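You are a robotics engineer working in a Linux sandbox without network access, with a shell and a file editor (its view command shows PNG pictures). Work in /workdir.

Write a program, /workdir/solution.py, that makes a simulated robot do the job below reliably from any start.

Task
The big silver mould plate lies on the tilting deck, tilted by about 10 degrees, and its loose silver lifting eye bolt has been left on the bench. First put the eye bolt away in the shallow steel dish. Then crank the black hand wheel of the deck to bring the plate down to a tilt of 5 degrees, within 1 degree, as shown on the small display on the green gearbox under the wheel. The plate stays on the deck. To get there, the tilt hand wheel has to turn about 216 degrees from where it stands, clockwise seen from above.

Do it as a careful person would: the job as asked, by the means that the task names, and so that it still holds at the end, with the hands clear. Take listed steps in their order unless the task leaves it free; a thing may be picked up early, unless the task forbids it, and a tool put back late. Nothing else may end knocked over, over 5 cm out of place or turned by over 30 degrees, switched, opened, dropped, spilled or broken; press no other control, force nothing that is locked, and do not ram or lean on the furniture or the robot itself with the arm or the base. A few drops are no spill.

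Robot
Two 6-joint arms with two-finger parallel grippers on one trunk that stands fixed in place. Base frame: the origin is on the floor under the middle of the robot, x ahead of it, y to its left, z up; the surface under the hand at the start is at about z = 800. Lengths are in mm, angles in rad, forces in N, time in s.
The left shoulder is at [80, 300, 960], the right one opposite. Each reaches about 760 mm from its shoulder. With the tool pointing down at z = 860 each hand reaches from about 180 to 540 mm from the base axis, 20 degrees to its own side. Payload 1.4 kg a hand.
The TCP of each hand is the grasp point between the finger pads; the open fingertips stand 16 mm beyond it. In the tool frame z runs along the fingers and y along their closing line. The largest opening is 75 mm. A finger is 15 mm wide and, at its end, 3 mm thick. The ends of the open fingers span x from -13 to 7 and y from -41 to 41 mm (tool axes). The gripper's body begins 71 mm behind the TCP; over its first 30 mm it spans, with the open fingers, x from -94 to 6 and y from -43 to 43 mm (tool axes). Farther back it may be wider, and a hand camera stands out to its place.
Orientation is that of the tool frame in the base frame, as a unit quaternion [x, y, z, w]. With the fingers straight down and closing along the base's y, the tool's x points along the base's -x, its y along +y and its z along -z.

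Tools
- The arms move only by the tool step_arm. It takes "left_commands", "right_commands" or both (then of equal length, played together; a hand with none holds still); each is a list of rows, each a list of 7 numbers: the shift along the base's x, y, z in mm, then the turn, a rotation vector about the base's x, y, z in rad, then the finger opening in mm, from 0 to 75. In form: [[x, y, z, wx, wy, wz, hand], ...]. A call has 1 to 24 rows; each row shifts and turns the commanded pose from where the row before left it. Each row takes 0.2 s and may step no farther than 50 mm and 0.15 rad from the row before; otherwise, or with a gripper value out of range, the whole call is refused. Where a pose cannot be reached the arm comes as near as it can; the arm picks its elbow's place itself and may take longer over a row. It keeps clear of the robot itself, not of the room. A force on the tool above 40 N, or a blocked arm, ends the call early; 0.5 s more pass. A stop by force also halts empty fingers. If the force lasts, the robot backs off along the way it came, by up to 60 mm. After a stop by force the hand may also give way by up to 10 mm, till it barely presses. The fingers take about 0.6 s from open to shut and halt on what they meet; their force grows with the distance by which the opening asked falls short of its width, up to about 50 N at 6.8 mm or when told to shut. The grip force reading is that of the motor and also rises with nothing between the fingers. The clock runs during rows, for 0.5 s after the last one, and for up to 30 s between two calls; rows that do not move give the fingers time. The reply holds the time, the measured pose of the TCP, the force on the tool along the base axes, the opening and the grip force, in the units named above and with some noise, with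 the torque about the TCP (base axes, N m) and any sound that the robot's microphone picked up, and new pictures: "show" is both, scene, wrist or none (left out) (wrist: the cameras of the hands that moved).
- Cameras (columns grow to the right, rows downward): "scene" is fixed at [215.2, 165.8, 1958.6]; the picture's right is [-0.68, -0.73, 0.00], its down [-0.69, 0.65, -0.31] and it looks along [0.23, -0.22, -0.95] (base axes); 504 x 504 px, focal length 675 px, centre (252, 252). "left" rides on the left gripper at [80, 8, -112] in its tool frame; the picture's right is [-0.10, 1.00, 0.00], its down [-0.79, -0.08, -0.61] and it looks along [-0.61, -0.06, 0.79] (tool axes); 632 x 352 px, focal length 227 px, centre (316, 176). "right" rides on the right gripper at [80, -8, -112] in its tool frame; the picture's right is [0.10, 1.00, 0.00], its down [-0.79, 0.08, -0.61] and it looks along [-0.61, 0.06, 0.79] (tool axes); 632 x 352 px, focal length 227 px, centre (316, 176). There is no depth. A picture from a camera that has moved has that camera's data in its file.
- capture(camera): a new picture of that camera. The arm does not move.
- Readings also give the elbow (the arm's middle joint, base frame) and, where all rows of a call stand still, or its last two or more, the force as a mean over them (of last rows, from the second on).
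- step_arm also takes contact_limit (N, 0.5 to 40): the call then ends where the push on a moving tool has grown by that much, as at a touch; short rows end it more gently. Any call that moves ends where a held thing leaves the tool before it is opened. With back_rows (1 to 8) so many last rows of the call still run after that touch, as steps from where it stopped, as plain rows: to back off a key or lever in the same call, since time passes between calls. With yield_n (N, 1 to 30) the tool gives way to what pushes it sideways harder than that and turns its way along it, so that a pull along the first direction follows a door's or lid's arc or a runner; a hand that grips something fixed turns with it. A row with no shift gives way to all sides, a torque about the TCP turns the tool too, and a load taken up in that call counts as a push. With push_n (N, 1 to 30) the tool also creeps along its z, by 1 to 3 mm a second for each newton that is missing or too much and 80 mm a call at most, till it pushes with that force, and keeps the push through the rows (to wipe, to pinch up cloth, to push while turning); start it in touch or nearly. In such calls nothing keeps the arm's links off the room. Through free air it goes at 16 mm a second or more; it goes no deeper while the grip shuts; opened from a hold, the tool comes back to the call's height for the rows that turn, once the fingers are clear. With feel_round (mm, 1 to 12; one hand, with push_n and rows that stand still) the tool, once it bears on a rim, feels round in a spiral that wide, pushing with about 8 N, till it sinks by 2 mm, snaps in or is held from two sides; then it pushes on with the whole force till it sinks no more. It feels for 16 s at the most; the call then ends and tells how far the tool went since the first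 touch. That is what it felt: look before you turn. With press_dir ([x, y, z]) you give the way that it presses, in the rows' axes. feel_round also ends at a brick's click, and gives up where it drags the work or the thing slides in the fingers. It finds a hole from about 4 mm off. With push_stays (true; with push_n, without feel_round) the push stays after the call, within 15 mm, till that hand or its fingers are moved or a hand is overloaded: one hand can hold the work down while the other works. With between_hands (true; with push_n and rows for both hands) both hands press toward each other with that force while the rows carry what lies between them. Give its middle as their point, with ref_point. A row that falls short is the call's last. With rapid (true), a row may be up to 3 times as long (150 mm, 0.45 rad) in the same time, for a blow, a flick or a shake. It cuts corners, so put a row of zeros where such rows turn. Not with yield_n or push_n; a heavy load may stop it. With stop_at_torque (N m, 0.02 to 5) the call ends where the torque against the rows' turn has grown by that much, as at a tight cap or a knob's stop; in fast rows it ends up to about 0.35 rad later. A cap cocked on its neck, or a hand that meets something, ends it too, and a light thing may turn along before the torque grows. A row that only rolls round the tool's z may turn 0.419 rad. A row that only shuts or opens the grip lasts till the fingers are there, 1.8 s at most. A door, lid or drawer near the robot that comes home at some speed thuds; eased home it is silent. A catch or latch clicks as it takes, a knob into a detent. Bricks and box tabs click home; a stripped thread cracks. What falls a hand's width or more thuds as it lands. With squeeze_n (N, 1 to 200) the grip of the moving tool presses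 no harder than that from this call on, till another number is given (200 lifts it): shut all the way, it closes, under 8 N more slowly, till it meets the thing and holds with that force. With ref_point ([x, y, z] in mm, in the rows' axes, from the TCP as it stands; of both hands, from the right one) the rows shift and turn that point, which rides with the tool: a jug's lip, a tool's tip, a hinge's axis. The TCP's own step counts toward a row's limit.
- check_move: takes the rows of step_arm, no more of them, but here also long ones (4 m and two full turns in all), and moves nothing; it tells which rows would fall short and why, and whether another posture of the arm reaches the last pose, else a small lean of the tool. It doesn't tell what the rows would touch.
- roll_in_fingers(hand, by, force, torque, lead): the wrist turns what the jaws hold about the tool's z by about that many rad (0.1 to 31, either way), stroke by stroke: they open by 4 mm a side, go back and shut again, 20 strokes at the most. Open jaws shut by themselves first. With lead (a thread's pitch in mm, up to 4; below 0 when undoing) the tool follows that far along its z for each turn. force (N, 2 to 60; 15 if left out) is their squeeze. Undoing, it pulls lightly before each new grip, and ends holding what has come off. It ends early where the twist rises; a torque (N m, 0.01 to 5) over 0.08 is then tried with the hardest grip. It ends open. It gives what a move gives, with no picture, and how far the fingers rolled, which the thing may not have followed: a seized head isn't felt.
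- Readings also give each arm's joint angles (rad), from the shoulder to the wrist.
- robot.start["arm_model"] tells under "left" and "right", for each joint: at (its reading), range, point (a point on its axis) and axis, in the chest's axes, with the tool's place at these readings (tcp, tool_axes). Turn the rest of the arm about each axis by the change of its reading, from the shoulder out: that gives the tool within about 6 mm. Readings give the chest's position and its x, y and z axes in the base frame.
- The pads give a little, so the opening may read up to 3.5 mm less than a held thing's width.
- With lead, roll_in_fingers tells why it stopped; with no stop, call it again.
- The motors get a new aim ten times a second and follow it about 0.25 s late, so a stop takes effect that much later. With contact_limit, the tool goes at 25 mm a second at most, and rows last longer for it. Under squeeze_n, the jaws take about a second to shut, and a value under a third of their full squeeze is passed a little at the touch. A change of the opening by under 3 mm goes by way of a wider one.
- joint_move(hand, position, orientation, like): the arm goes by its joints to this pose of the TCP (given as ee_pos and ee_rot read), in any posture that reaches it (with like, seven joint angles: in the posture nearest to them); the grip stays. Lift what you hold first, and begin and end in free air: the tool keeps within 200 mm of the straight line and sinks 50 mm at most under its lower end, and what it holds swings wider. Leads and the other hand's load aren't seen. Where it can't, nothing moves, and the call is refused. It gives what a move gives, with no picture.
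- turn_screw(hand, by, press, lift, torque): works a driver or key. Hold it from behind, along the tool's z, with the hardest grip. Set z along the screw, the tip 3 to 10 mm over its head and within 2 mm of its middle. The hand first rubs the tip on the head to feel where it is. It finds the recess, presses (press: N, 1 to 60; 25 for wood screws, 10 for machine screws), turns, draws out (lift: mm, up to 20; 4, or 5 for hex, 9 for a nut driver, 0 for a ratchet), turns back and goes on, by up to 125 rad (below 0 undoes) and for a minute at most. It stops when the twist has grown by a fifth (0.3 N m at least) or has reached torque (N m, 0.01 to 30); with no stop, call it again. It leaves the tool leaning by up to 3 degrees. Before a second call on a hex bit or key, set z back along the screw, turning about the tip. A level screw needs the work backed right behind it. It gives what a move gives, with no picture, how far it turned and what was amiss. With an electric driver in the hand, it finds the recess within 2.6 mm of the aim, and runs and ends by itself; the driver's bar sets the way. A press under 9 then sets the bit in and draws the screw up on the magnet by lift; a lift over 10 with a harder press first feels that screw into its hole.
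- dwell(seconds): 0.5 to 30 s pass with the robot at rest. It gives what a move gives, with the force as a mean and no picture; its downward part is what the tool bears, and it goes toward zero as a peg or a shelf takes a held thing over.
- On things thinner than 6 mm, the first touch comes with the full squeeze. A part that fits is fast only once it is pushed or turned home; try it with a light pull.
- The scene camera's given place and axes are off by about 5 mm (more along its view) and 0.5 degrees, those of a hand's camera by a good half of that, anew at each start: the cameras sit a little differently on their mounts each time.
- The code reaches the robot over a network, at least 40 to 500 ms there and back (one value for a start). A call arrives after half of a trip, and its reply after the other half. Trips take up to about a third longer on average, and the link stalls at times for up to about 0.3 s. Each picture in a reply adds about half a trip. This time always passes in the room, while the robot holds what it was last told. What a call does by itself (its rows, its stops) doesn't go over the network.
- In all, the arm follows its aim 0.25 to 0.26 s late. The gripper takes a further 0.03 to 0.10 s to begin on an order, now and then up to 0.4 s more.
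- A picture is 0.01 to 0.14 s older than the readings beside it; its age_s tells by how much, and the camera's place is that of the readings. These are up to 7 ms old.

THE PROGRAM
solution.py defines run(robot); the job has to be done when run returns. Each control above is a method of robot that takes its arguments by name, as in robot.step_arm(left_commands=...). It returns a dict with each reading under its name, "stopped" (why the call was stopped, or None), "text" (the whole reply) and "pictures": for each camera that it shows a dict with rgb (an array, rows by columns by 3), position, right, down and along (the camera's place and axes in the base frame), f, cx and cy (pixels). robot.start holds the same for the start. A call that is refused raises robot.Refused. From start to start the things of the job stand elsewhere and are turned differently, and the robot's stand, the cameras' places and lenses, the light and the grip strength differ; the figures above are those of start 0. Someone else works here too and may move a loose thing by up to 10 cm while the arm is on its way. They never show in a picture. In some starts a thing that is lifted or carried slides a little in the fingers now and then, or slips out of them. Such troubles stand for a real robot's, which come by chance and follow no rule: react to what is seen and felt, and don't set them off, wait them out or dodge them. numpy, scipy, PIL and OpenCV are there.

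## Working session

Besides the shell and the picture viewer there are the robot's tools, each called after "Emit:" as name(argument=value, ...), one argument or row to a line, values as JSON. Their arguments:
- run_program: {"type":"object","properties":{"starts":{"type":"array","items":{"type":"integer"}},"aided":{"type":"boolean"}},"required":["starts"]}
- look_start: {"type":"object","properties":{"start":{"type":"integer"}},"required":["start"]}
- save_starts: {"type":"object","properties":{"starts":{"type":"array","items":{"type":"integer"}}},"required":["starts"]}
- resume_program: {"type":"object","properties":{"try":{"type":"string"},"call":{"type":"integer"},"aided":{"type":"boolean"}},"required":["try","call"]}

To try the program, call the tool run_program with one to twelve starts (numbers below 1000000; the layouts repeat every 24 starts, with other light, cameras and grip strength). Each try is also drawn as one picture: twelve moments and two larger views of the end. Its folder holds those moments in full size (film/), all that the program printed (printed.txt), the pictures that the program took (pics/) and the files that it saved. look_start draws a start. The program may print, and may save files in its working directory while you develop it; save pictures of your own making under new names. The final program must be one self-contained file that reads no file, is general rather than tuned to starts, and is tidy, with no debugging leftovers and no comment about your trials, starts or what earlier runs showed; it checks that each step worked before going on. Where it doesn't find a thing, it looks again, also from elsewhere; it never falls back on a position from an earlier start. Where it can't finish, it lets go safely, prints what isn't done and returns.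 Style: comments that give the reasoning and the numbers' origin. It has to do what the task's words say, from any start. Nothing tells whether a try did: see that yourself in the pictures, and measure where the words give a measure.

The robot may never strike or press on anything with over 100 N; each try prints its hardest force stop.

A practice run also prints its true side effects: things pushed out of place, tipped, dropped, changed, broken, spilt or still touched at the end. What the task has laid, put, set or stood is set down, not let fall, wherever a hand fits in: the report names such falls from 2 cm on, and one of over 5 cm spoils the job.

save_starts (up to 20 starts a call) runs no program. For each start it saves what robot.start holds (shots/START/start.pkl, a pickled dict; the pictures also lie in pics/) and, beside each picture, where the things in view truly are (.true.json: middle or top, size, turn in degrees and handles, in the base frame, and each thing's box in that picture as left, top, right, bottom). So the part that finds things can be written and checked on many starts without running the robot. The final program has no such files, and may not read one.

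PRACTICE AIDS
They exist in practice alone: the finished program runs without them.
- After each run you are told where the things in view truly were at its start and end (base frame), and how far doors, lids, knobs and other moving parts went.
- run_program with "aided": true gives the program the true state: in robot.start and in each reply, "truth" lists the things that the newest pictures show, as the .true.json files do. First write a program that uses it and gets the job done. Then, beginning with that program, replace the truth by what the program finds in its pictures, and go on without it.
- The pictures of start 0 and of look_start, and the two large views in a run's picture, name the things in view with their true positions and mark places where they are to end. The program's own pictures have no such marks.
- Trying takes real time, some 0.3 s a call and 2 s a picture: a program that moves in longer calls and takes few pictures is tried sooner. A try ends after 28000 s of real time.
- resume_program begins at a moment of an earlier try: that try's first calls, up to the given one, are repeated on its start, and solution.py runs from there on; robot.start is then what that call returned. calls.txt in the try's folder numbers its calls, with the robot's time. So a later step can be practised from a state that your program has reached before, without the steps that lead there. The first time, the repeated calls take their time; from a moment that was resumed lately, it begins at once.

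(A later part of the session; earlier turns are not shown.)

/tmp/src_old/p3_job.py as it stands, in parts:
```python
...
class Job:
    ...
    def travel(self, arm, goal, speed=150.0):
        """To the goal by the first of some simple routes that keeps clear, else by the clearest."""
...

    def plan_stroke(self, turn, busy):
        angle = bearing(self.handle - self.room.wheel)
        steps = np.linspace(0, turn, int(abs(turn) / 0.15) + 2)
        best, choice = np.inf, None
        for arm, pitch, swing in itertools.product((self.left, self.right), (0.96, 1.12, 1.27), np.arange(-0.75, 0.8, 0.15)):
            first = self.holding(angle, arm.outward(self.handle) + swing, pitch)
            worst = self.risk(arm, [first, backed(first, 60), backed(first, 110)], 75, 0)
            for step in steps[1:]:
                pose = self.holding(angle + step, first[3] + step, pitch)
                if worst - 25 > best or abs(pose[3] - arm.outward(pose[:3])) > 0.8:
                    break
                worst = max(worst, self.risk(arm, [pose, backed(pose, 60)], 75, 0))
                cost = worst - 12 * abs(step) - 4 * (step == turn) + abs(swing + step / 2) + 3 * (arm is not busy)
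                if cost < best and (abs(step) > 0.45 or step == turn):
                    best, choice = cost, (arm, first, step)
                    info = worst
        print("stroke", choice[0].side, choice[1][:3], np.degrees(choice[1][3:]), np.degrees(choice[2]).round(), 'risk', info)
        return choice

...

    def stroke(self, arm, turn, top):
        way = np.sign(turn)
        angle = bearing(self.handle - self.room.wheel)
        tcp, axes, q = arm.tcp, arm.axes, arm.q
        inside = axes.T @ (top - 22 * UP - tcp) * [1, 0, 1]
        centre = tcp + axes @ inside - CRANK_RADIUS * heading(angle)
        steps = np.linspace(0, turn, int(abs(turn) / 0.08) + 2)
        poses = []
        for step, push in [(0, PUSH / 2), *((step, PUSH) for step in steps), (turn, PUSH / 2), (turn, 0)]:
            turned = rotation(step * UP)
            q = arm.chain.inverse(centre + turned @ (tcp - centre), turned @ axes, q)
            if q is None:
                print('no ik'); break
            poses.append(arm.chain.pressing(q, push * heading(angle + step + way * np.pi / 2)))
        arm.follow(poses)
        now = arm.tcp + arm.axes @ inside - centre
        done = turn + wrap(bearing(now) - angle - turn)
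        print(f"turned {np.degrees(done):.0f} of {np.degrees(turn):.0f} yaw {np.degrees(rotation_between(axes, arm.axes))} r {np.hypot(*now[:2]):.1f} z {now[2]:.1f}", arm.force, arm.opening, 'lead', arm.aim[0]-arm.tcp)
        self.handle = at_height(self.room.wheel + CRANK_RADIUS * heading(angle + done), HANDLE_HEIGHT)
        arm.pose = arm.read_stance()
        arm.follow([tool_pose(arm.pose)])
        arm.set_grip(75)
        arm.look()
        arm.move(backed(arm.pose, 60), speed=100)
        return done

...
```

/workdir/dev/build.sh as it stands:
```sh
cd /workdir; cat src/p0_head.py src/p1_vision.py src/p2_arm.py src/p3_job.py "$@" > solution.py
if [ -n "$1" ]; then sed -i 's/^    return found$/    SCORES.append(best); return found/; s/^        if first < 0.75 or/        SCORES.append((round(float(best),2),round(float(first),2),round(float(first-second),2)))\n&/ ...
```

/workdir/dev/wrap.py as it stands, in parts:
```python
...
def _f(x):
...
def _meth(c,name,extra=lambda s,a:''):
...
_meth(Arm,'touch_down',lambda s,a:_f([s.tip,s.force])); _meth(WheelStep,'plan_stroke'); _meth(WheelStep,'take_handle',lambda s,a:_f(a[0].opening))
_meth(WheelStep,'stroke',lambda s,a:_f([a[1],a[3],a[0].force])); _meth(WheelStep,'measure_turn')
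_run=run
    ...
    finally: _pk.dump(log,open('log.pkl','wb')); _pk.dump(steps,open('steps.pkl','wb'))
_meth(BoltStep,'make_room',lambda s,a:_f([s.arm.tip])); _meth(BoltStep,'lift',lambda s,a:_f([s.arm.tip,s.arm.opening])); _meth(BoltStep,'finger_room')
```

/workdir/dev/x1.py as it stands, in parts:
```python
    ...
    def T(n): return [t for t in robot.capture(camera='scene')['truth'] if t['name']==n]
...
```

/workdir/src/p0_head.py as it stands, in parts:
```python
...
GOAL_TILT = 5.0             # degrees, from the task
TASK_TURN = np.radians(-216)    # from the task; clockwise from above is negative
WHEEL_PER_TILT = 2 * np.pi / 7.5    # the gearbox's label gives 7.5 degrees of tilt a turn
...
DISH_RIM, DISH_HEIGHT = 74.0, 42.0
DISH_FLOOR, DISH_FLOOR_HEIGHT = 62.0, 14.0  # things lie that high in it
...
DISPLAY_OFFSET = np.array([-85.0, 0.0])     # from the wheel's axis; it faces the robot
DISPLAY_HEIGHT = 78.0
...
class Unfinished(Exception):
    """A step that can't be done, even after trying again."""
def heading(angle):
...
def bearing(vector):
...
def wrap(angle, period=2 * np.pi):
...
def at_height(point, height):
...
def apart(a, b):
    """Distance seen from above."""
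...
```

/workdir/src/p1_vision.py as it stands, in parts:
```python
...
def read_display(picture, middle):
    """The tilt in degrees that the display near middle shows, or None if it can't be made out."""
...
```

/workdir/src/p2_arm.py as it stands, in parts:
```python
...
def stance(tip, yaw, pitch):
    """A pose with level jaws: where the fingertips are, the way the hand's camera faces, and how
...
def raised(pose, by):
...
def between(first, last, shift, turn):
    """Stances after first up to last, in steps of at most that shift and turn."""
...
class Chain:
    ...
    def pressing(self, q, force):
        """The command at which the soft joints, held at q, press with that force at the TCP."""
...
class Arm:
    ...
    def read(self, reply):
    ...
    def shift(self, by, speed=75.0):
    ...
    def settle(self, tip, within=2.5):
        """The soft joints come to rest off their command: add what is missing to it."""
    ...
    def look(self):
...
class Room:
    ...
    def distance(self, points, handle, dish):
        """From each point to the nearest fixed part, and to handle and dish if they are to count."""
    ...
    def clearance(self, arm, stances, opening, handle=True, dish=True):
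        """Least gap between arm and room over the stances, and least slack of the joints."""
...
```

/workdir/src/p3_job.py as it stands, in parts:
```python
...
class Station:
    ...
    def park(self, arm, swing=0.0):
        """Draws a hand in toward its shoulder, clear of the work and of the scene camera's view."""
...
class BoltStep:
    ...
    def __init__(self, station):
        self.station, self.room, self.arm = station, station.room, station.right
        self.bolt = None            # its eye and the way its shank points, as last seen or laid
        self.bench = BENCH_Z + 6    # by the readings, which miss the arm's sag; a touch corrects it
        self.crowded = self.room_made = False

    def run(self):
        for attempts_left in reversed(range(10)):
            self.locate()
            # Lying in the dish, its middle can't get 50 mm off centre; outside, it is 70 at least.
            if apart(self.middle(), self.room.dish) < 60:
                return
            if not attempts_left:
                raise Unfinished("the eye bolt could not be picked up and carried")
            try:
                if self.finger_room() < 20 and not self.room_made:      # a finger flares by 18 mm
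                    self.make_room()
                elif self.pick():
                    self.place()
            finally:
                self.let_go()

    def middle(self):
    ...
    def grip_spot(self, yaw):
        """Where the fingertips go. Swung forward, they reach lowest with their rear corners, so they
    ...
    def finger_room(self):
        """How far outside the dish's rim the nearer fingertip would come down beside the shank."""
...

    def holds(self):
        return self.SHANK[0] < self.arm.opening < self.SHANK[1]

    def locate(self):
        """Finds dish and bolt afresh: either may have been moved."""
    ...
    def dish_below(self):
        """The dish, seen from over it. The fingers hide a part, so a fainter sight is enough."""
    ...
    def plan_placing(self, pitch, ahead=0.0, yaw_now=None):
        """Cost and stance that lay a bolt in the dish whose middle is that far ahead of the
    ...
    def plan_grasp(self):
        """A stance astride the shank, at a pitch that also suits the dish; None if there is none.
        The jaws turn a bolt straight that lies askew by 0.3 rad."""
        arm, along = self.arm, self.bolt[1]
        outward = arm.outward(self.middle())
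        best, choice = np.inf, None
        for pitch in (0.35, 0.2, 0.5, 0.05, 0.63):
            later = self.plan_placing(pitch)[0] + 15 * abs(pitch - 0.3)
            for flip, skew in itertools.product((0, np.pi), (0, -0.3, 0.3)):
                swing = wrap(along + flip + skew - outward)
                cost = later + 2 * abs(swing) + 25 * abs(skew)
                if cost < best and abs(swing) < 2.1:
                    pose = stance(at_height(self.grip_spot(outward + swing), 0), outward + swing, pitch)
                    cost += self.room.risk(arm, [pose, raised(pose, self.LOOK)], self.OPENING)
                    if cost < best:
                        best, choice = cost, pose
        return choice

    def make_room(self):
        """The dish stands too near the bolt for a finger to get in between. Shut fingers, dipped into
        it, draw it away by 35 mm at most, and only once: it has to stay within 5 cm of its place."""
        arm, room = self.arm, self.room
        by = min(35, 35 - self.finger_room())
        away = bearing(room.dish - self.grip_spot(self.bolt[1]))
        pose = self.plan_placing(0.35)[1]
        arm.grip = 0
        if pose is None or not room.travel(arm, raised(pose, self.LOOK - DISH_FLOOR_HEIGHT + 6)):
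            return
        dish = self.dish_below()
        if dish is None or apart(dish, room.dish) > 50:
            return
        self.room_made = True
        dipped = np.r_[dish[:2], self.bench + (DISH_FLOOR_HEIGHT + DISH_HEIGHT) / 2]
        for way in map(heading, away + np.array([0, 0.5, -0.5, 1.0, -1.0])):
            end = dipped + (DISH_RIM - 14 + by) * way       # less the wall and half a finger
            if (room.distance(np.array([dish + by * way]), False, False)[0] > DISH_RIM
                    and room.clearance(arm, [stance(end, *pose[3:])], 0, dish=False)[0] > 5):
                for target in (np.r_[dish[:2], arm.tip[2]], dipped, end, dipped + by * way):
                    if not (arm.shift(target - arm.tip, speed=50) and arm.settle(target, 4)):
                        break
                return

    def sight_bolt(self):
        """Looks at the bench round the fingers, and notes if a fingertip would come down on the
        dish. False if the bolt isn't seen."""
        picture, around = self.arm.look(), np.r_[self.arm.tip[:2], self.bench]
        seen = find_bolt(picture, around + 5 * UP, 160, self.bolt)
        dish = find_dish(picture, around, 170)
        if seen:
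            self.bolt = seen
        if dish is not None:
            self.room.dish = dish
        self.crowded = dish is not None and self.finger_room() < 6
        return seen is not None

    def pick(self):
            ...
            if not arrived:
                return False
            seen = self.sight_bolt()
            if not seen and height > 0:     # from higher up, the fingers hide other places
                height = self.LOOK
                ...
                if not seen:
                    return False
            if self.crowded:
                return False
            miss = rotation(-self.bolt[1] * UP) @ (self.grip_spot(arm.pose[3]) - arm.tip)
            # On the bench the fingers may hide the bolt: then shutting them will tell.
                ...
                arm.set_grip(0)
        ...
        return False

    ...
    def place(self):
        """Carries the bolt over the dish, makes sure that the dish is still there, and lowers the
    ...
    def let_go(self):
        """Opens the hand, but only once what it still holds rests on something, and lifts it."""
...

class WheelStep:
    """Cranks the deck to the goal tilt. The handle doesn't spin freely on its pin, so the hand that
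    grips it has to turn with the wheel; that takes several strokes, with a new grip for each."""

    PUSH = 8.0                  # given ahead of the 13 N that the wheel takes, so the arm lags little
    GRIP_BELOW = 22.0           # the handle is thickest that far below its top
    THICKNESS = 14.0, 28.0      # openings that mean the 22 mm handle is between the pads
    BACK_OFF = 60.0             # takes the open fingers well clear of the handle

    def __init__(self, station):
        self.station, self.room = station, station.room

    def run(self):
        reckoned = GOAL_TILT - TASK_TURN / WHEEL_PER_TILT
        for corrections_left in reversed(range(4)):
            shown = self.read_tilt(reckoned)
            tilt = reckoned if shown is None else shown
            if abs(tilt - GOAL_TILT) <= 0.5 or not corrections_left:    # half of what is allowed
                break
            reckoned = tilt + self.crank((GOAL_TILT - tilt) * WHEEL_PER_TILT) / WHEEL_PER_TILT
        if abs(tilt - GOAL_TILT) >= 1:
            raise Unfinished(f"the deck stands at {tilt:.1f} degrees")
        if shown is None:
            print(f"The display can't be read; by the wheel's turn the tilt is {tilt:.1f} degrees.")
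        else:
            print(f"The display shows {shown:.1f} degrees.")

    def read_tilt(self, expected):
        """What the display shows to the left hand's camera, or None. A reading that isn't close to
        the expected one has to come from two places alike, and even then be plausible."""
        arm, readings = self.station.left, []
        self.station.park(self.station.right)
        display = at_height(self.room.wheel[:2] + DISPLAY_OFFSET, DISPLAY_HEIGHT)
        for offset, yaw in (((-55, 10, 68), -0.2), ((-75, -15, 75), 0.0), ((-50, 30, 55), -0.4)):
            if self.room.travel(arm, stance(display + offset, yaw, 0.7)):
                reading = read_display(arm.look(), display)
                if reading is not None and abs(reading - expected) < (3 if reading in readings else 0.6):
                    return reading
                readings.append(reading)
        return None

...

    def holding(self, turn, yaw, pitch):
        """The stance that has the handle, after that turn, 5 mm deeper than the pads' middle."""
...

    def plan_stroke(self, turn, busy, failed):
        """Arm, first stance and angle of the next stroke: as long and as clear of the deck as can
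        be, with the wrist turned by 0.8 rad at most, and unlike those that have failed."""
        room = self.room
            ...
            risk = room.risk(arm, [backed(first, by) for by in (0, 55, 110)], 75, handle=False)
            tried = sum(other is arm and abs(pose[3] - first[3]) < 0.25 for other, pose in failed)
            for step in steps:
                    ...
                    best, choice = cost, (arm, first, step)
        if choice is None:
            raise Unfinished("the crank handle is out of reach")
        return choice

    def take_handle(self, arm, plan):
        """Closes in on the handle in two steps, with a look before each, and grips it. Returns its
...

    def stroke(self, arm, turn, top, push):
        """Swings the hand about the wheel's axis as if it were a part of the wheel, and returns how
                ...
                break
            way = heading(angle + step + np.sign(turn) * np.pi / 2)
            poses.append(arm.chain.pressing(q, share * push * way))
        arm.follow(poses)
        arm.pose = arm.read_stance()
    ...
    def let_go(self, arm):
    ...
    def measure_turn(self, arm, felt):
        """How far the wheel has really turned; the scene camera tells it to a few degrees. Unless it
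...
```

```bash
cd /workdir; python - <<'E'
p='src/p3_job.py'; s=open(p).read()
def rep(a,b):
    global s
    assert s.count(a)==1,(s.count(a),a); s=s.replace(a,b)
rep("""        self.crowded = self.room_made = False
""","""        self.crowded = False
        self.nudged_from = []       # where the dish stood before each push that it was given
""")
rep("""                if self.finger_room() < 20 and not self.room_made:      # a finger flares by 18 mm
                    self.make_room()
""","""                if self.nudge_wanted() > 8:
                    self.make_room(self.nudge_wanted())
""")
rep("""    def holds(self):
""","""    def nudge_wanted(self):
        \"\"\"How far to draw the dish away from the bolt, if a finger, which flares by 18 mm, can't get in
        between. Twice at most, and 40 mm in all: the dish has to stay within 5 cm of its place.\"\"\"
        if self.finger_room() > 20 or len(self.nudged_from) == 2:
            return 0.0
        used = apart(self.room.dish, self.nudged_from[0]) if self.nudged_from else 0.0
        return min(35 - self.finger_room(), 40 - used)

    def holds(self):
""")
rep('''    def make_room(self):
        """The dish stands too near the bolt for a finger to get in between. Shut fingers, dipped into
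        it, draw it away by 35 mm at most, and only once: it has to stay within 5 cm of its place."""
        arm, room = self.arm, self.room
        by = min(35, 35 - self.finger_room())
''','''    def make_room(self, by):
        """Dips the shut fingers into the dish and draws it that far away from the bolt."""
        arm, room = self.arm, self.room
''')
rep("        self.room_made = True\n","        self.nudged_from.append(room.dish)\n")

a=s.index("class WheelStep:"); b=s.index("    def holding(self")
s=s[:a]+'''class WheelStep:
    """Cranks the deck down to the goal tilt, clockwise only. The handle doesn't spin freely on its
    pin, so the hand that grips it has to turn with the wheel; that takes several strokes, with a new
    grip for each."""

    PUSH = 8.0                  # given ahead of the 13 N that the wheel takes, so the arm lags little
    HARD_PUSH = 14.0            # once the wheel has stayed behind; more than that would be forcing it
    GRIP_BELOW = 22.0           # the handle is thickest that far below its top
    THICKNESS = 14.0, 28.0      # openings that mean the 22 mm handle is between the pads
    BACK_OFF = 60.0             # takes the open fingers well clear of the handle

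    def __init__(self, station):
        self.station, self.room = station, station.room
        self.push = self.PUSH
        self.failed = []            # arm and first stance of the strokes that turned too little

    def run(self):
        reckoned = GOAL_TILT - TASK_TURN / WHEEL_PER_TILT
        for corrections_left in reversed(range(4)):
            shown = self.read_tilt(reckoned)
            tilt = reckoned if shown is None else shown
            if tilt <= GOAL_TILT + 0.5 or not corrections_left:     # half of what is allowed
                break
            reckoned = tilt + self.crank((GOAL_TILT - tilt) * WHEEL_PER_TILT) / WHEEL_PER_TILT
        if abs(tilt - GOAL_TILT) >= 1:
            raise Unfinished(f"the deck stands at {tilt:.1f} degrees")
        if shown is None:
            print(f"The display can't be read; by the wheel's turn the tilt is {tilt:.1f} degrees.")
        else:
            print(f"The display shows {shown:.1f} degrees.")

    def read_tilt(self, expected):
        """What the display shows to the left hand's camera, or None. A reading that isn't close to
        the expected one has to come from two places alike, and even then be plausible."""
        arm, readings = self.station.left, []
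        self.station.park(self.station.right)
        display = at_height(self.room.wheel[:2] + DISPLAY_OFFSET, DISPLAY_HEIGHT)
        for offset, yaw in (((-55, 10, 68), -0.2), ((-75, -15, 75), 0.0), ((-50, 30, 55), -0.4)):
            if self.room.travel(arm, stance(display + offset, yaw, 0.7)):
                reading = read_display(arm.look(), display)
                if reading is not None and abs(reading - expected) < (3 if reading in readings else 0.6):
                    return reading
                readings.append(reading)
        return None

    def crank(self, turn):
        """Turns the wheel by that (negative) angle, to within 0.15 rad or 0.2 degrees of tilt, as far
        as the handle can be reached and moved. Returns how far it has gone."""
        done, busy = 0.0, self.station.left
        while done - turn > 0.15 and len(self.failed) < 6:
            choice = self.plan_stroke(turn - done, busy)
            if choice is None:
                break
            arm, plan, span = choice
            if arm is not busy:
                self.station.park(busy)
                busy = arm
            try:
                top = self.take_handle(arm, plan)
                felt = 0.0 if top is None else self.stroke(arm, span, top)
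            finally:
                self.let_go(arm)
            moved = self.measure_turn(arm, felt)
            done += moved
            if moved / span < 0.5:
                self.failed.append((arm, plan))
                if top is not None:
                    self.push = self.HARD_PUSH
        return done

'''+s[b:]
rep("def plan_stroke(self, turn, busy, failed):","def plan_stroke(self, turn, busy):")
rep('''        be, with the wrist turned by 0.8 rad at most, and unlike those that have failed."""''','''        be, with the wrist turned by 0.8 rad at most, and unlike those that have failed. None if
        the handle is out of reach."""''')
rep("< 0.25 for other, pose in failed)","< 0.25 for other, pose in self.failed)")
rep('''        if choice is None:
            raise Unfinished("the crank handle is out of reach")
        return choice
''','''        return choice
''')
rep("def stroke(self, arm, turn, top, push):","def stroke(self, arm, turn, top):")
rep("""            way = heading(angle + step + np.sign(turn) * np.pi / 2)
            poses.append(arm.chain.pressing(q, share * push * way))
""","""            poses.append(arm.chain.pressing(q, share * self.push * heading(angle + step - np.pi / 2)))
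""")
open(p,'w').write(s)
p='dev/wrap.py'; s=open(p).read()
rep("_f([a[1],a[3],a[0].force])","_f([a[1],s.push,a[0].force])")
s=s.replace("; _meth(BoltStep,'finger_room')","")
open(p,'w').write(s)
E
sh dev/build.sh dev/x1.py dev/wrap.py; awk 'length>102{print FILENAME": "FNR": "length}' src/p*.py
```

```text
src/p1_vision.py: 173: 107
src/p1_vision.py: 174: 107
src/p1_vision.py: 175: 107
src/p1_vision.py: 176: 107
src/p1_vision.py: 177: 107
src/p1_vision.py: 178: 107
src/p1_vision.py: 179: 107
src/p1_vision.py: 180: 107
src/p1_vision.py: 181: 107
src/p1_vision.py: 182: 107
src/p1_vision.py: 183: 107
src/p1_vision.py: 184: 107
src/p1_vision.py: 216: 103
src/p3_job.py: 98: 104
src/p3_job.py: 160: 104
src/p3_job.py: 202: 103
src/p3_job.py: 311: 104
src/p3_job.py: 371: 105
src/p3_job.py: 404: 105
src/p3_job.py: 417: 103
src/p3_job.py: 422: 103
src/p3_job.py: 470: 103
```

Emit:
run_program(
  starts=[20,21,4,19,6,12,16,17],
  aided=true,
)

```text
start 20: the program ran to its end; ended at 100 s after 86 calls; force stops 0; side effects: dish was pushed out of place; picture: runs/029_start20/film.png
truly, at the start (base frame, mm): eye bolt middle [281.0, -106.0, 804.0], turned 118.0 degrees; steel parts dish middle [429.0, -69.0, 821.0], turned -161.0 degrees; tilt hand wheel middle [596.0, 5.0, 1021.0], turned to 455.7 degrees (shut 0.0, open 2160.0)
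truly, at the end (base frame, mm): eye bolt middle [303.0, 15.0, 818.0], turned -176.0 degrees; steel parts dish middle [302.0, 16.0, 821.0], turned -161.0 degrees; tilt hand wheel middle [596.0, 5.0, 1021.0], turned to 455.7 degrees (shut 0.0, open 2160.0)
truly, parts that move: tilt hand wheel turns from 0 (shut) to 2160 (open) degrees: 455.7 at the start, 455.7 to 455.7 on the way, 455.7 at the end
staged [('bolt', [281.0, -106.0, 804.0], 118.0, 0), ('dish', [293.0, -8.0, 821.0], -163.0, 0)]

start 21: the program ran to its end; ended at 88 s after 81 calls; force stops 0; side effects: none; picture: runs/029_start21/film.png
truly, at the start (base frame, mm): eye bolt middle [353.0, 28.0, 804.0], turned -156.0 degrees; steel parts dish middle [362.0, -132.0, 821.0], turned -50.0 degrees; tilt hand wheel middle [546.0, 105.0, 1021.0], turned to 455.7 degrees (shut 0.0, open 2160.0)
truly, at the end (base frame, mm): eye bolt middle [398.0, -87.0, 818.0], turned -147.0 degrees; steel parts dish middle [388.0, -91.0, 821.0], turned -43.0 degrees; tilt hand wheel middle [546.0, 105.0, 1021.0], turned to 455.7 degrees (shut 0.0, open 2160.0)
truly, parts that move: tilt hand wheel turns from 0 (shut) to 2160 (open) degrees: 455.7 at the start, 455.7 to 455.7 on the way, 455.7 at the end
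staged [('bolt', [353.0, 28.0, 804.0], -156.0, 0), ('dish', [378.0, -57.0, 821.0], -50.0, 0)]

start 4: the program ran to its end; ended at 88 s after 83 calls; force stops 0; side effects: dish was pushed out of place; picture: runs/029_start4/film.png
truly, at the start (base frame, mm): eye bolt middle [329.0, -8.0, 804.0], turned 30.0 degrees; steel parts dish middle [396.0, -162.0, 821.0], turned -86.0 degrees; tilt hand wheel middle [546.0, 55.0, 1021.0], turned to 455.7 degrees (shut 0.0, open 2160.0); tilting deck middle [769.0, 530.0, 889.0], turned to 9.5 degrees (shut 0.0, open 45.0)
truly, at the end (base frame, mm): eye bolt middle [407.0, -98.0, 818.0], turned 26.0 degrees; steel parts dish middle [390.0, -106.0, 821.0], turned -90.0 degrees; tilt hand wheel middle [546.0, 55.0, 1021.0], turned to 455.7 degrees (shut 0.0, open 2160.0)
truly, parts that move: tilt hand wheel turns from 0 (shut) to 2160 (open) degrees: 455.7 at the start, 455.7 to 455.7 on the way, 455.7 at the end; tilting deck turns from 0 (shut) to 45 (open) degrees: 9.5 at the start, 9.5 to 9.5 on the way, 9.5 at the end
staged [('bolt', [329.0, -8.0, 804.0], 30.0, 0), ('dish', [381.0, -89.0, 821.0], -87.0, 0)]

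start 19: the program ran to its end; ended at 94 s after 75 calls; force stops 0; side effects: dish was pushed out of place; picture: runs/029_start19/film.png
truly, at the start (base frame, mm): eye bolt middle [340.0, -47.0, 804.0], turned -4.0 degrees; steel parts dish middle [380.0, -219.0, 821.0], turned -18.0 degrees; tilt hand wheel middle [596.0, 5.0, 1021.0], turned to 455.7 degrees (shut 0.0, open 2160.0)
truly, at the end (base frame, mm): eye bolt middle [345.0, -167.0, 818.0], turned 26.0 degrees; steel parts dish middle [343.0, -166.0, 821.0], turned -24.0 degrees; tilt hand wheel middle [596.0, 5.0, 1021.0], turned to 455.7 degrees (shut 0.0, open 2160.0)
truly, parts that move: tilt hand wheel turns from 0 (shut) to 2160 (open) degrees: 455.7 at the start, 455.7 to 455.7 on the way, 455.7 at the end
staged [('bolt', [340.0, -47.0, 804.0], -4.0, 0), ('dish', [346.0, -144.0, 821.0], -26.0, 0)]

start 6: the program crashed; ended at 132 s after 78 calls; force stops 0; side effects: dish was pushed out of place; picture: runs/029_start6/film.png
truly, at the start (base frame, mm): eye bolt middle [282.0, -63.0, 804.0], turned -4.0 degrees; steel parts dish middle [425.0, -65.0, 821.0], turned 95.0 degrees; tilt hand wheel middle [596.0, 55.0, 1021.0], turned to 455.7 degrees (shut 0.0, open 2160.0)
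truly, at the end (base frame, mm): eye bolt middle [282.0, -63.0, 804.0], turned -4.0 degrees; steel parts dish middle [342.0, 22.0, 821.0], turned 90.0 degrees; tilt hand wheel middle [596.0, 55.0, 1021.0], turned to 455.7 degrees (shut 0.0, open 2160.0)
truly, parts that move: tilt hand wheel turns from 0 (shut) to 2160 (open) degrees: 455.7 at the start, 455.7 to 455.7 on the way, 455.7 at the end
staged [('bolt', [282.0, -63.0, 804.0], -4.0, 0), ('dish', [302.0, 2.0, 821.0], 90.0, 0)]
Traceback (most recent call last):
  File "solution.py", line 1139, in run
    try: _run(W())
         ~~~~^^^^^
  File "solution.py", line 1093, in run
    b.run()
    ~~~~~^^
  File "solution.py", line 643, in run
    raise Unfinished("the eye bolt could not be picked up and carried")
<run_path>.Unfinished: the eye bolt could not be picked up and carried

start 12: the program ran to its end; ended at 94 s after 75 calls; force stops 0; side effects: dish was pushed out of place; picture: runs/029_start12/film.png
truly, at the start (base frame, mm): eye bolt middle [286.0, -110.0, 804.0], turned -169.0 degrees; steel parts dish middle [455.0, -107.0, 821.0], turned 103.0 degrees; tilt hand wheel middle [596.0, 5.0, 1021.0], turned to 455.7 degrees (shut 0.0, open 2160.0)
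truly, at the end (base frame, mm): eye bolt middle [305.0, -219.0, 818.0], turned -161.0 degrees; steel parts dish middle [292.0, -222.0, 821.0], turned 100.0 degrees; tilt hand wheel middle [596.0, 5.0, 1021.0], turned to 455.7 degrees (shut 0.0, open 2160.0)
truly, parts that move: tilt hand wheel turns from 0 (shut) to 2160 (open) degrees: 455.7 at the start, 455.7 to 455.7 on the way, 455.7 at the end
staged [('bolt', [286.0, -110.0, 804.0], -169.0, 0), ('dish', [284.0, -186.0, 821.0], 103.0, 0)]

start 16: the program crashed; ended at 218 s after 121 calls; force stops 0; side effects: dish was pushed out of place; picture: runs/029_start16/film.png
truly, at the start (base frame, mm): eye bolt middle [301.0, -89.0, 804.0], turned 113.0 degrees; steel parts dish middle [460.0, -197.0, 821.0], turned -25.0 degrees; tilt hand wheel middle [596.0, 5.0, 1021.0], turned to 455.7 degrees (shut 0.0, open 2160.0)
truly, at the end (base frame, mm): eye bolt middle [301.0, -89.0, 804.0], turned 113.0 degrees; steel parts dish middle [362.0, -40.0, 821.0], turned -17.0 degrees; tilt hand wheel middle [596.0, 5.0, 1021.0], turned to 455.7 degrees (shut 0.0, open 2160.0)
truly, parts that move: tilt hand wheel turns from 0 (shut) to 2160 (open) degrees: 455.7 at the start, 455.7 to 455.7 on the way, 455.7 at the end
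staged [('bolt', [301.0, -89.0, 804.0], 113.0, 0), ('dish', [361.0, -57.0, 821.0], -36.0, 0)]
Traceback (most recent call last):
  File "solution.py", line 1139, in run
    try: _run(W())
         ~~~~^^^^^
  File "solution.py", line 1093, in run
    b.run()
    ~~~~~^^
  File "solution.py", line 643, in run
    raise Unfinished("the eye bolt could not be picked up and carried")
<run_path>.Unfinished: the eye bolt could not be picked up and carried

start 17: the program ran to its end; ended at 95 s after 79 calls; force stops 0; side effects: dish was pushed out of place; picture: runs/029_start17/film.png
truly, at the start (base frame, mm): eye bolt middle [385.0, 49.0, 804.0], turned -64.0 degrees; steel parts dish middle [399.0, -129.0, 821.0], turned -107.0 degrees; tilt hand wheel middle [596.0, 105.0, 1021.0], turned to 455.7 degrees (shut 0.0, open 2160.0)
truly, at the end (base frame, mm): eye bolt middle [287.0, -32.0, 818.0], turned -83.0 degrees; steel parts dish middle [281.0, -30.0, 821.0], turned -109.0 degrees; tilt hand wheel middle [596.0, 105.0, 1021.0], turned to 455.7 degrees (shut 0.0, open 2160.0)
truly, parts that move: tilt hand wheel turns from 0 (shut) to 2160 (open) degrees: 455.7 at the start, 455.7 to 455.7 on the way, 455.7 at the end
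staged [('bolt', [385.0, 49.0, 804.0], -64.0, 0), ('dish', [318.0, -10.0, 821.0], -107.0, 0)]
```

```bash
cd /workdir; for s in 6 16; do echo == $s; cut -c1-150 runs/029_start$s/trace.txt | head -48; done
```

```text
== 6
   3.5     find_wheel scene ([ 600.    66.5 1028. ] [ 606.    6. 1087.]) score () true (455.70)
   3.5     find_dish scene [433.5 -64.  800. ] score (0.58) true ((425.00 -65.00 821.00))
   3.5     find_bolt scene ([261. -61. 805.] 6.25) score (0.75) true ((282.00 -63.00 804.00) -4.00)
   8.5     find_dish hand [418.5 -47.5 800. ] score (0.48) true ((425.00 -65.00 821.00))
  33.6     find_dish scene [310.5   8.  800. ] score (0.62) true ((302.00 2.00 821.00))
  33.6     find_bolt scene ([260. -61. 805.] 1.99) score (0.64) true ((282.00 -63.00 804.00) -4.00)
  38.8     find_dish hand [297.  29. 800.] score (0.40) true ((302.00 2.00 821.00))
  51.0 make_room None ([337.3  44.8 832.9])
  57.9     find_dish scene [352.5  24.5 800. ] score (0.57) true ((342.00 22.00 821.00))
  57.9     find_bolt scene ([261. -61. 805.] 6.25) score (0.77) true ((282.00 -63.00 804.00) -4.00)
  57.9 plan_grasp [306.8 -61.1 800.    0.3   0.1] 
  62.1     find_bolt hand ([245.4 -35.1 811. ] 6.18) score (0.96) true ((282.00 -63.00 804.00) -4.00)
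  62.1     find_dish hand [330.4  39.9 800. ] score (0.38) true ((342.00 22.00 821.00))
  62.1 pick False (35.60 [306.4 -62.1 867.8])
  67.2     find_dish scene [352.5  24.5 800. ] score (0.57) true ((342.00 22.00 821.00))
  67.2     find_bolt scene ([261. -61. 805.] 6.25) score (0.91) true ((282.00 -63.00 804.00) -4.00)
  67.2 plan_grasp [306.8 -61.1 800.    0.3   0.1] 
  71.4     find_bolt hand ([246.1 -35.3 811. ] 6.18) score (0.96) true ((282.00 -63.00 804.00) -4.00)
  71.4     find_dish hand [330.6  39.7 800. ] score (0.37) true ((342.00 22.00 821.00))
  71.4 pick False (35.60 [305.1 -62.3 868. ])
  76.4     find_dish scene [352.5  24.5 800. ] score (0.57) true ((342.00 22.00 821.00))
  76.4     find_bolt scene ([261. -61. 805.] 6.25) score (0.91) true ((282.00 -63.00 804.00) -4.00)
  76.4 plan_grasp [306.8 -61.1 800.    0.3   0.1] 
  80.7     find_bolt hand ([245.9 -35.1 811. ] 6.18) score (0.95) true ((282.00 -63.00 804.00) -4.00)
  80.7     find_dish hand [328.9  40.9 800. ] score (0.37) true ((342.00 22.00 821.00))
  80.7 pick False (35.60 [304.9 -64.1 866.9])
  85.7     find_dish scene [352.5  24.5 800. ] score (0.57) true ((342.00 22.00 821.00))
  85.7     find_bolt scene ([261. -61. 805.] 6.25) score (0.91) true ((282.00 -63.00 804.00) -4.00)
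  85.7 plan_grasp [306.8 -61.1 800.    0.3   0.1] 
  90.1     find_bolt hand ([245.3 -35.  811. ] 6.18) score (0.95) true ((282.00 -63.00 804.00) -4.00)
  90.1     find_dish hand [331.8  43.  800. ] score (0.38) true ((342.00 22.00 821.00))
  90.1 pick False (35.60 [306.3 -62.  869.3])
  95.0     find_dish scene [352.5  24.5 800. ] score (0.57) true ((342.00 22.00 821.00))
  95.0     find_bolt scene ([261. -61. 805.] 6.25) score (0.92) true ((282.00 -63.00 804.00) -4.00)
  95.0 plan_grasp [306.8 -61.1 800.    0.3   0.1] 
  99.2     find_bolt hand ([245.9 -35.5 811. ] 6.18) score (0.96) true ((282.00 -63.00 804.00) -4.00)
  99.2     find_dish hand [331.4  39.5 800. ] score (0.37) true ((342.00 22.00 821.00))
  99.2 pick False (35.60 [305.9 -62.5 868.7])
 104.1     find_dish scene [352.5  24.5 800. ] score (0.57) true ((342.00 22.00 821.00))
 104.1     find_bolt scene ([261. -61. 805.] 6.25) score (0.91) true ((282.00 -63.00 804.00) -4.00)
 104.1 plan_grasp [306.8 -61.1 800.    0.3   0.1] 
 108.3     find_bolt hand ([245.4 -36.  811. ] 6.21) score (0.92) true ((282.00 -63.00 804.00) -4.00)
 108.3     find_dish hand [329.9  41.  800. ] score (0.37) true ((342.00 22.00 821.00))
 108.3 pick False (35.60 [304.4 -64.  870.2])
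 113.1     find_dish scene [352.5  24.5 800. ] score (0.57) true ((342.00 22.00 821.00))
 113.1     find_bolt scene ([261. -61. 805.] 6.25) score (0.91) true ((282.00 -63.00 804.00) -4.00)
 113.1 plan_grasp [306.8 -61.1 800.    0.3   0.1] 
 117.5     find_bolt hand ([245.3 -35.6 811. ] 6.21) score (0.91) true ((282.00 -63.00 804.00) -4.00)
== 16
   3.7     find_wheel scene ([ 598.5   17.5 1028. ] [ 603.5  -43.  1087. ]) score () true (455.70)
   3.7     find_dish scene [ 463.5 -199.   800. ] score (0.57) true ((460.00 -197.00 821.00))
   3.7     find_bolt scene ([ 312. -113.  805.] 1.95) score (0.75) true ((301.00 -89.00 804.00) 113.00)
   8.3     find_dish hand [ 459. -196.  800.] score (0.50) true ((460.00 -197.00 821.00))
  30.1     find_dish scene [369.  -56.5 800. ] score (0.63) true ((361.00 -57.00 821.00))
  30.1     find_bolt scene None score (0.52) true ((301.00 -89.00 804.00) 113.00)
  35.9     find_bolt scene None score (0.52) true ((301.00 -89.00 804.00) 113.00)
  40.2     find_bolt hand None score (0.52) true ((301.00 -89.00 804.00) 113.00)
  41.8     find_bolt hand None score (0.52) true ((301.00 -89.00 804.00) 113.00)
  44.5     find_bolt hand ([ 308.3 -113.6  805. ] 1.95) score (0.90) true ((301.00 -89.00 804.00) 113.00)
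  46.5     find_dish hand [360.  -56.5 800. ] score (0.47) true ((361.00 -57.00 821.00))
  59.1 make_room None ([401.6 -47.4 831.5])
  67.8     find_dish scene [396. -52. 800.] score (0.64) true ((392.00 -50.00 821.00))
  67.8     find_bolt scene ([ 312. -113.  805.] 1.95) score (0.92) true ((301.00 -89.00 804.00) 113.00)
  72.7     find_dish hand [388.5 -50.5 800. ] score (0.48) true ((392.00 -50.00 821.00))
  84.6 make_room None ([404.5 -47.7 833.9])
  91.9     find_dish scene [400.5 -49.  800. ] score (0.64) true ((393.00 -50.00 821.00))
  91.9     find_bolt scene ([ 312. -113.  805.] 1.95) score (0.92) true ((301.00 -89.00 804.00) 113.00)
  91.9 plan_grasp [293.5 -71.1 800.    2.3   0.1] 
  98.7     find_bolt hand ([ 314.3 -113.   811. ] 1.95) score (1.01) true ((301.00 -89.00 804.00) 113.00)
  98.7     find_dish hand [395.3 -43.  800. ] score (0.39) true ((393.00 -50.00 821.00))
 104.3     find_bolt hand ([ 317.5 -114.8  811. ] 1.95) score (0.99) true ((301.00 -89.00 804.00) 113.00)
 104.3     find_dish hand None score (0.35) true ((384.00 -52.00 837.00))
 115.9 touch_down True ([308.5 -69.9 810. ] [0.7 0.5 8.6])
 115.9     find_bolt hand ([ 314.5 -114.9  815. ] 1.92) score (0.87) true ((301.00 -89.00 804.00) 113.00)
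 115.9     find_dish hand None score (0.35) true ((380.00 -39.00 826.00))
 128.3 touch_down True ([298.  -71.8 814.4] [-1.9  0.3  4.4])
 128.3     find_bolt hand ([ 319.  -116.8  819.4] 2.27) score (0.57) true ((301.00 -89.00 804.00) 113.00)
 128.3     find_dish hand [368.5 -41.8 800. ] score (0.36) true ((362.00 -40.00 821.00))
 128.3 pick False (36.10 [298.  -71.8 814.4])
 136.6     find_dish scene [367.5 -41.5 800. ] score (0.64) true ((362.00 -40.00 821.00))
 136.6     find_bolt scene ([ 313. -113.  805.] 1.95) score (0.72) true ((301.00 -89.00 804.00) 113.00)
 136.6 plan_grasp [295.8 -70.3 800.    2.    0.3] 
 143.1     find_bolt hand ([ 316.8 -119.1  819.4] 1.99) score (0.85) true ((301.00 -89.00 804.00) 113.00)
 143.1     find_dish hand [363.3 -39.1 800. ] score (0.54) true ((362.00 -40.00 821.00))
 143.1 pick False (36.00 [295.8 -72.1 874.8])
 150.1     find_dish scene [369. -40. 800.] score (0.64) true ((362.00 -40.00 821.00))
 150.1     find_bolt scene ([ 313. -113.  805.] 1.95) score (0.71) true ((301.00 -89.00 804.00) 113.00)
 150.1 plan_grasp [295.8 -70.3 800.    2.    0.3] 
 156.4     find_bolt hand ([ 315.5 -119.9  819.4] 1.95) score (0.87) true ((301.00 -89.00 804.00) 113.00)
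 156.4     find_dish hand [364.5 -39.4 800. ] score (0.58) true ((362.00 -40.00 821.00))
 156.4 pick False (36.00 [295.5 -73.9 874.4])
 163.5     find_dish scene [367.5 -41.5 800. ] score (0.64) true ((362.00 -40.00 821.00))
 163.5     find_bolt scene ([ 312. -113.  805.] 1.95) score (0.79) true ((301.00 -89.00 804.00) 113.00)
 163.5 plan_grasp [294.8 -70.3 800.    2.    0.3] 
 169.8     find_bolt hand ([ 316.2 -119.7  819.4] 1.99) score (0.85) true ((301.00 -89.00 804.00) 113.00)
 169.8     find_dish hand [362.7 -39.2 800. ] score (0.56) true ((362.00 -40.00 821.00))
 169.8 pick False (36.00 [295.2 -73.7 875.1])
```

View /workdir/runs/029_start16/film.png

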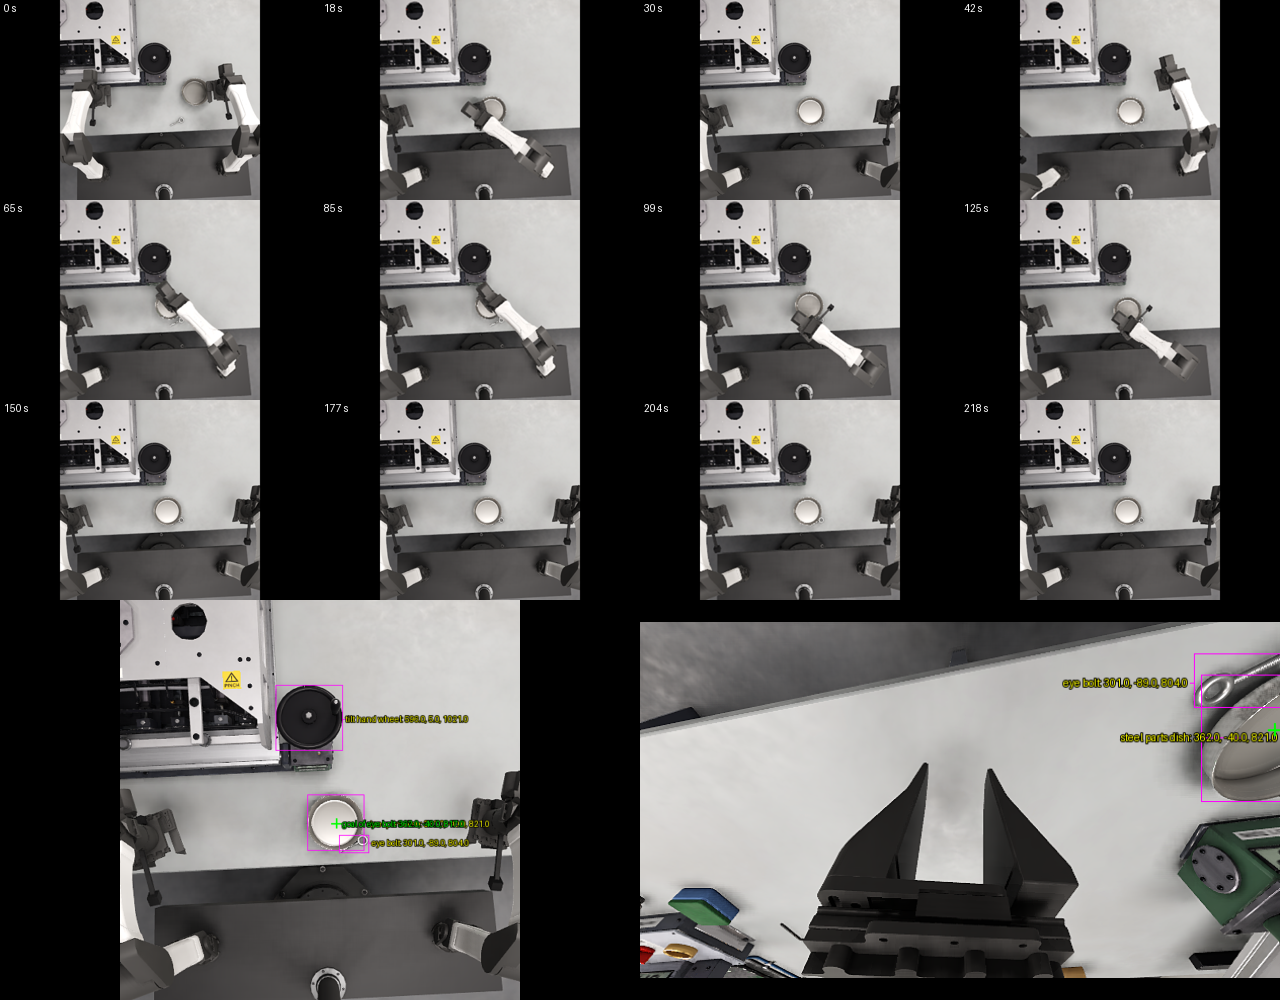

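```bash
cd /workdir; python - <<'E'
p='src/p3_job.py'; s=open(p).read()
def rep(a,b):
    global s
    assert s.count(a)==1,(s.count(a),a); s=s.replace(a,b)
rep("""        self.crowded = False
        self.nudged_from = []       # where the dish stood before each push that it was given
""","""        self.crowded = False        # the hand's camera has seen the dish in a finger's way
        self.dish_places = []       # where the dish stood each time before it was drawn aside
""")
rep("""            if apart(self.middle(), self.room.dish) < 60:
                return
""","""            if apart(self.middle(), self.room.dish) < 60:
                return self.put_dish_back()
""")
rep("reversed(range(10))","reversed(range(12))")
rep("""                if self.nudge_wanted() > 8:
                    self.make_room(self.nudge_wanted())
""","""                # At the height of the dish's rim a finger flares by 18 mm.
                if (self.crowded or self.finger_room() < 22) and len(self.dish_places) < 3:
                    self.make_room()
""")
a=s.index("    def nudge_wanted"); b=s.index("    def holds(self)"); s=s[:a]+s[b:]
a=s.index("    def make_room"); b=s.index("    def sight_bolt")
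s=s[:a]+'''    def make_room(self):
        """The dish stands too near the bolt for a finger to get in between: it has to go aside."""
        self.dish_places.append(self.room.dish)
        self.crowded = False
        away = bearing(self.room.dish - self.grip_spot(self.bolt[1]))
        self.draw_dish(away, max(45 - self.finger_room(), 25))

    def put_dish_back(self):
        """A dish that was drawn aside goes back, to half of the 5 cm that it may be out of place."""
        for attempts_left in reversed(range(4)):
            back = self.dish_places[0] - self.room.dish if self.dish_places else np.zeros(3)
            if np.linalg.norm(back) < 25:
                break
            if not attempts_left:
                print(f"The dish stays {np.linalg.norm(back):.0f} mm from where it stood.")
                break
            self.draw_dish(bearing(back), np.linalg.norm(back) - 5)
            self.let_go()
            self.locate()
        self.dish_places.clear()

    def draw_dish(self, direction, by):
        """Dips the shut fingers into the dish and draws it along by its wall, as nearly in that
        direction as the fixed parts allow."""
        arm, room = self.arm, self.room
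        pose = self.plan_placing(0.35)[1]
        arm.grip = 0
        if pose is None or not room.travel(arm, raised(pose, self.LOOK - DISH_FLOOR_HEIGHT + 6)):
            return
        dish = self.dish_below()
        if dish is None or apart(dish, room.dish) > 50:
            return
        dipped = np.r_[dish[:2], self.bench + (DISH_FLOOR_HEIGHT + DISH_HEIGHT) / 2]
        for way in map(heading, direction + np.array([0, 0.5, -0.5, 1.0, -1.0])):
            end = dipped + (DISH_RIM - 14 + by) * way       # less the wall and half a finger
            if (room.distance(np.array([dish + by * way]), False, False)[0] > DISH_RIM
                    and room.clearance(arm, [stance(end, *pose[3:])], 0, dish=False)[0] > 5):
                for target in (np.r_[dish[:2], arm.tip[2]], dipped, end, dipped + by * way):
                    if not (arm.shift(target - arm.tip, speed=50) and arm.settle(target, 4)):
                        break
                return

'''+s[b:]
rep("self.crowded = dish is not None and self.finger_room() < 6","self.crowded = dish is not None and self.finger_room() < 10")
rep("""            if self.crowded:
                return False
""","""            if self.crowded and len(self.dish_places) < 3:
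                return False
""")
open(p,'w').write(s)
p='dev/wrap.py'; s=open(p).read()
rep("_meth(BoltStep,'make_room',lambda s,a:_f([s.arm.tip]))","_meth(BoltStep,'draw_dish',lambda s,a:_f([a,s.arm.tip]))")
open(p,'w').write(s)
p='dev/x1.py'; s=open(p).read()
rep("    b.run()","""    try: b.run()
    except Unfinished as e: print('UNFINISHED',e)
    print('ended ',[(t['name'][-4:],t['centre'],t['yaw'],t['tilt']) for t in T('eye bolt')+T('steel parts dish')])""")
open(p,'w').write(s)
E
sh dev/build.sh dev/x1.py dev/wrap.py
```

```text
(no output)
```

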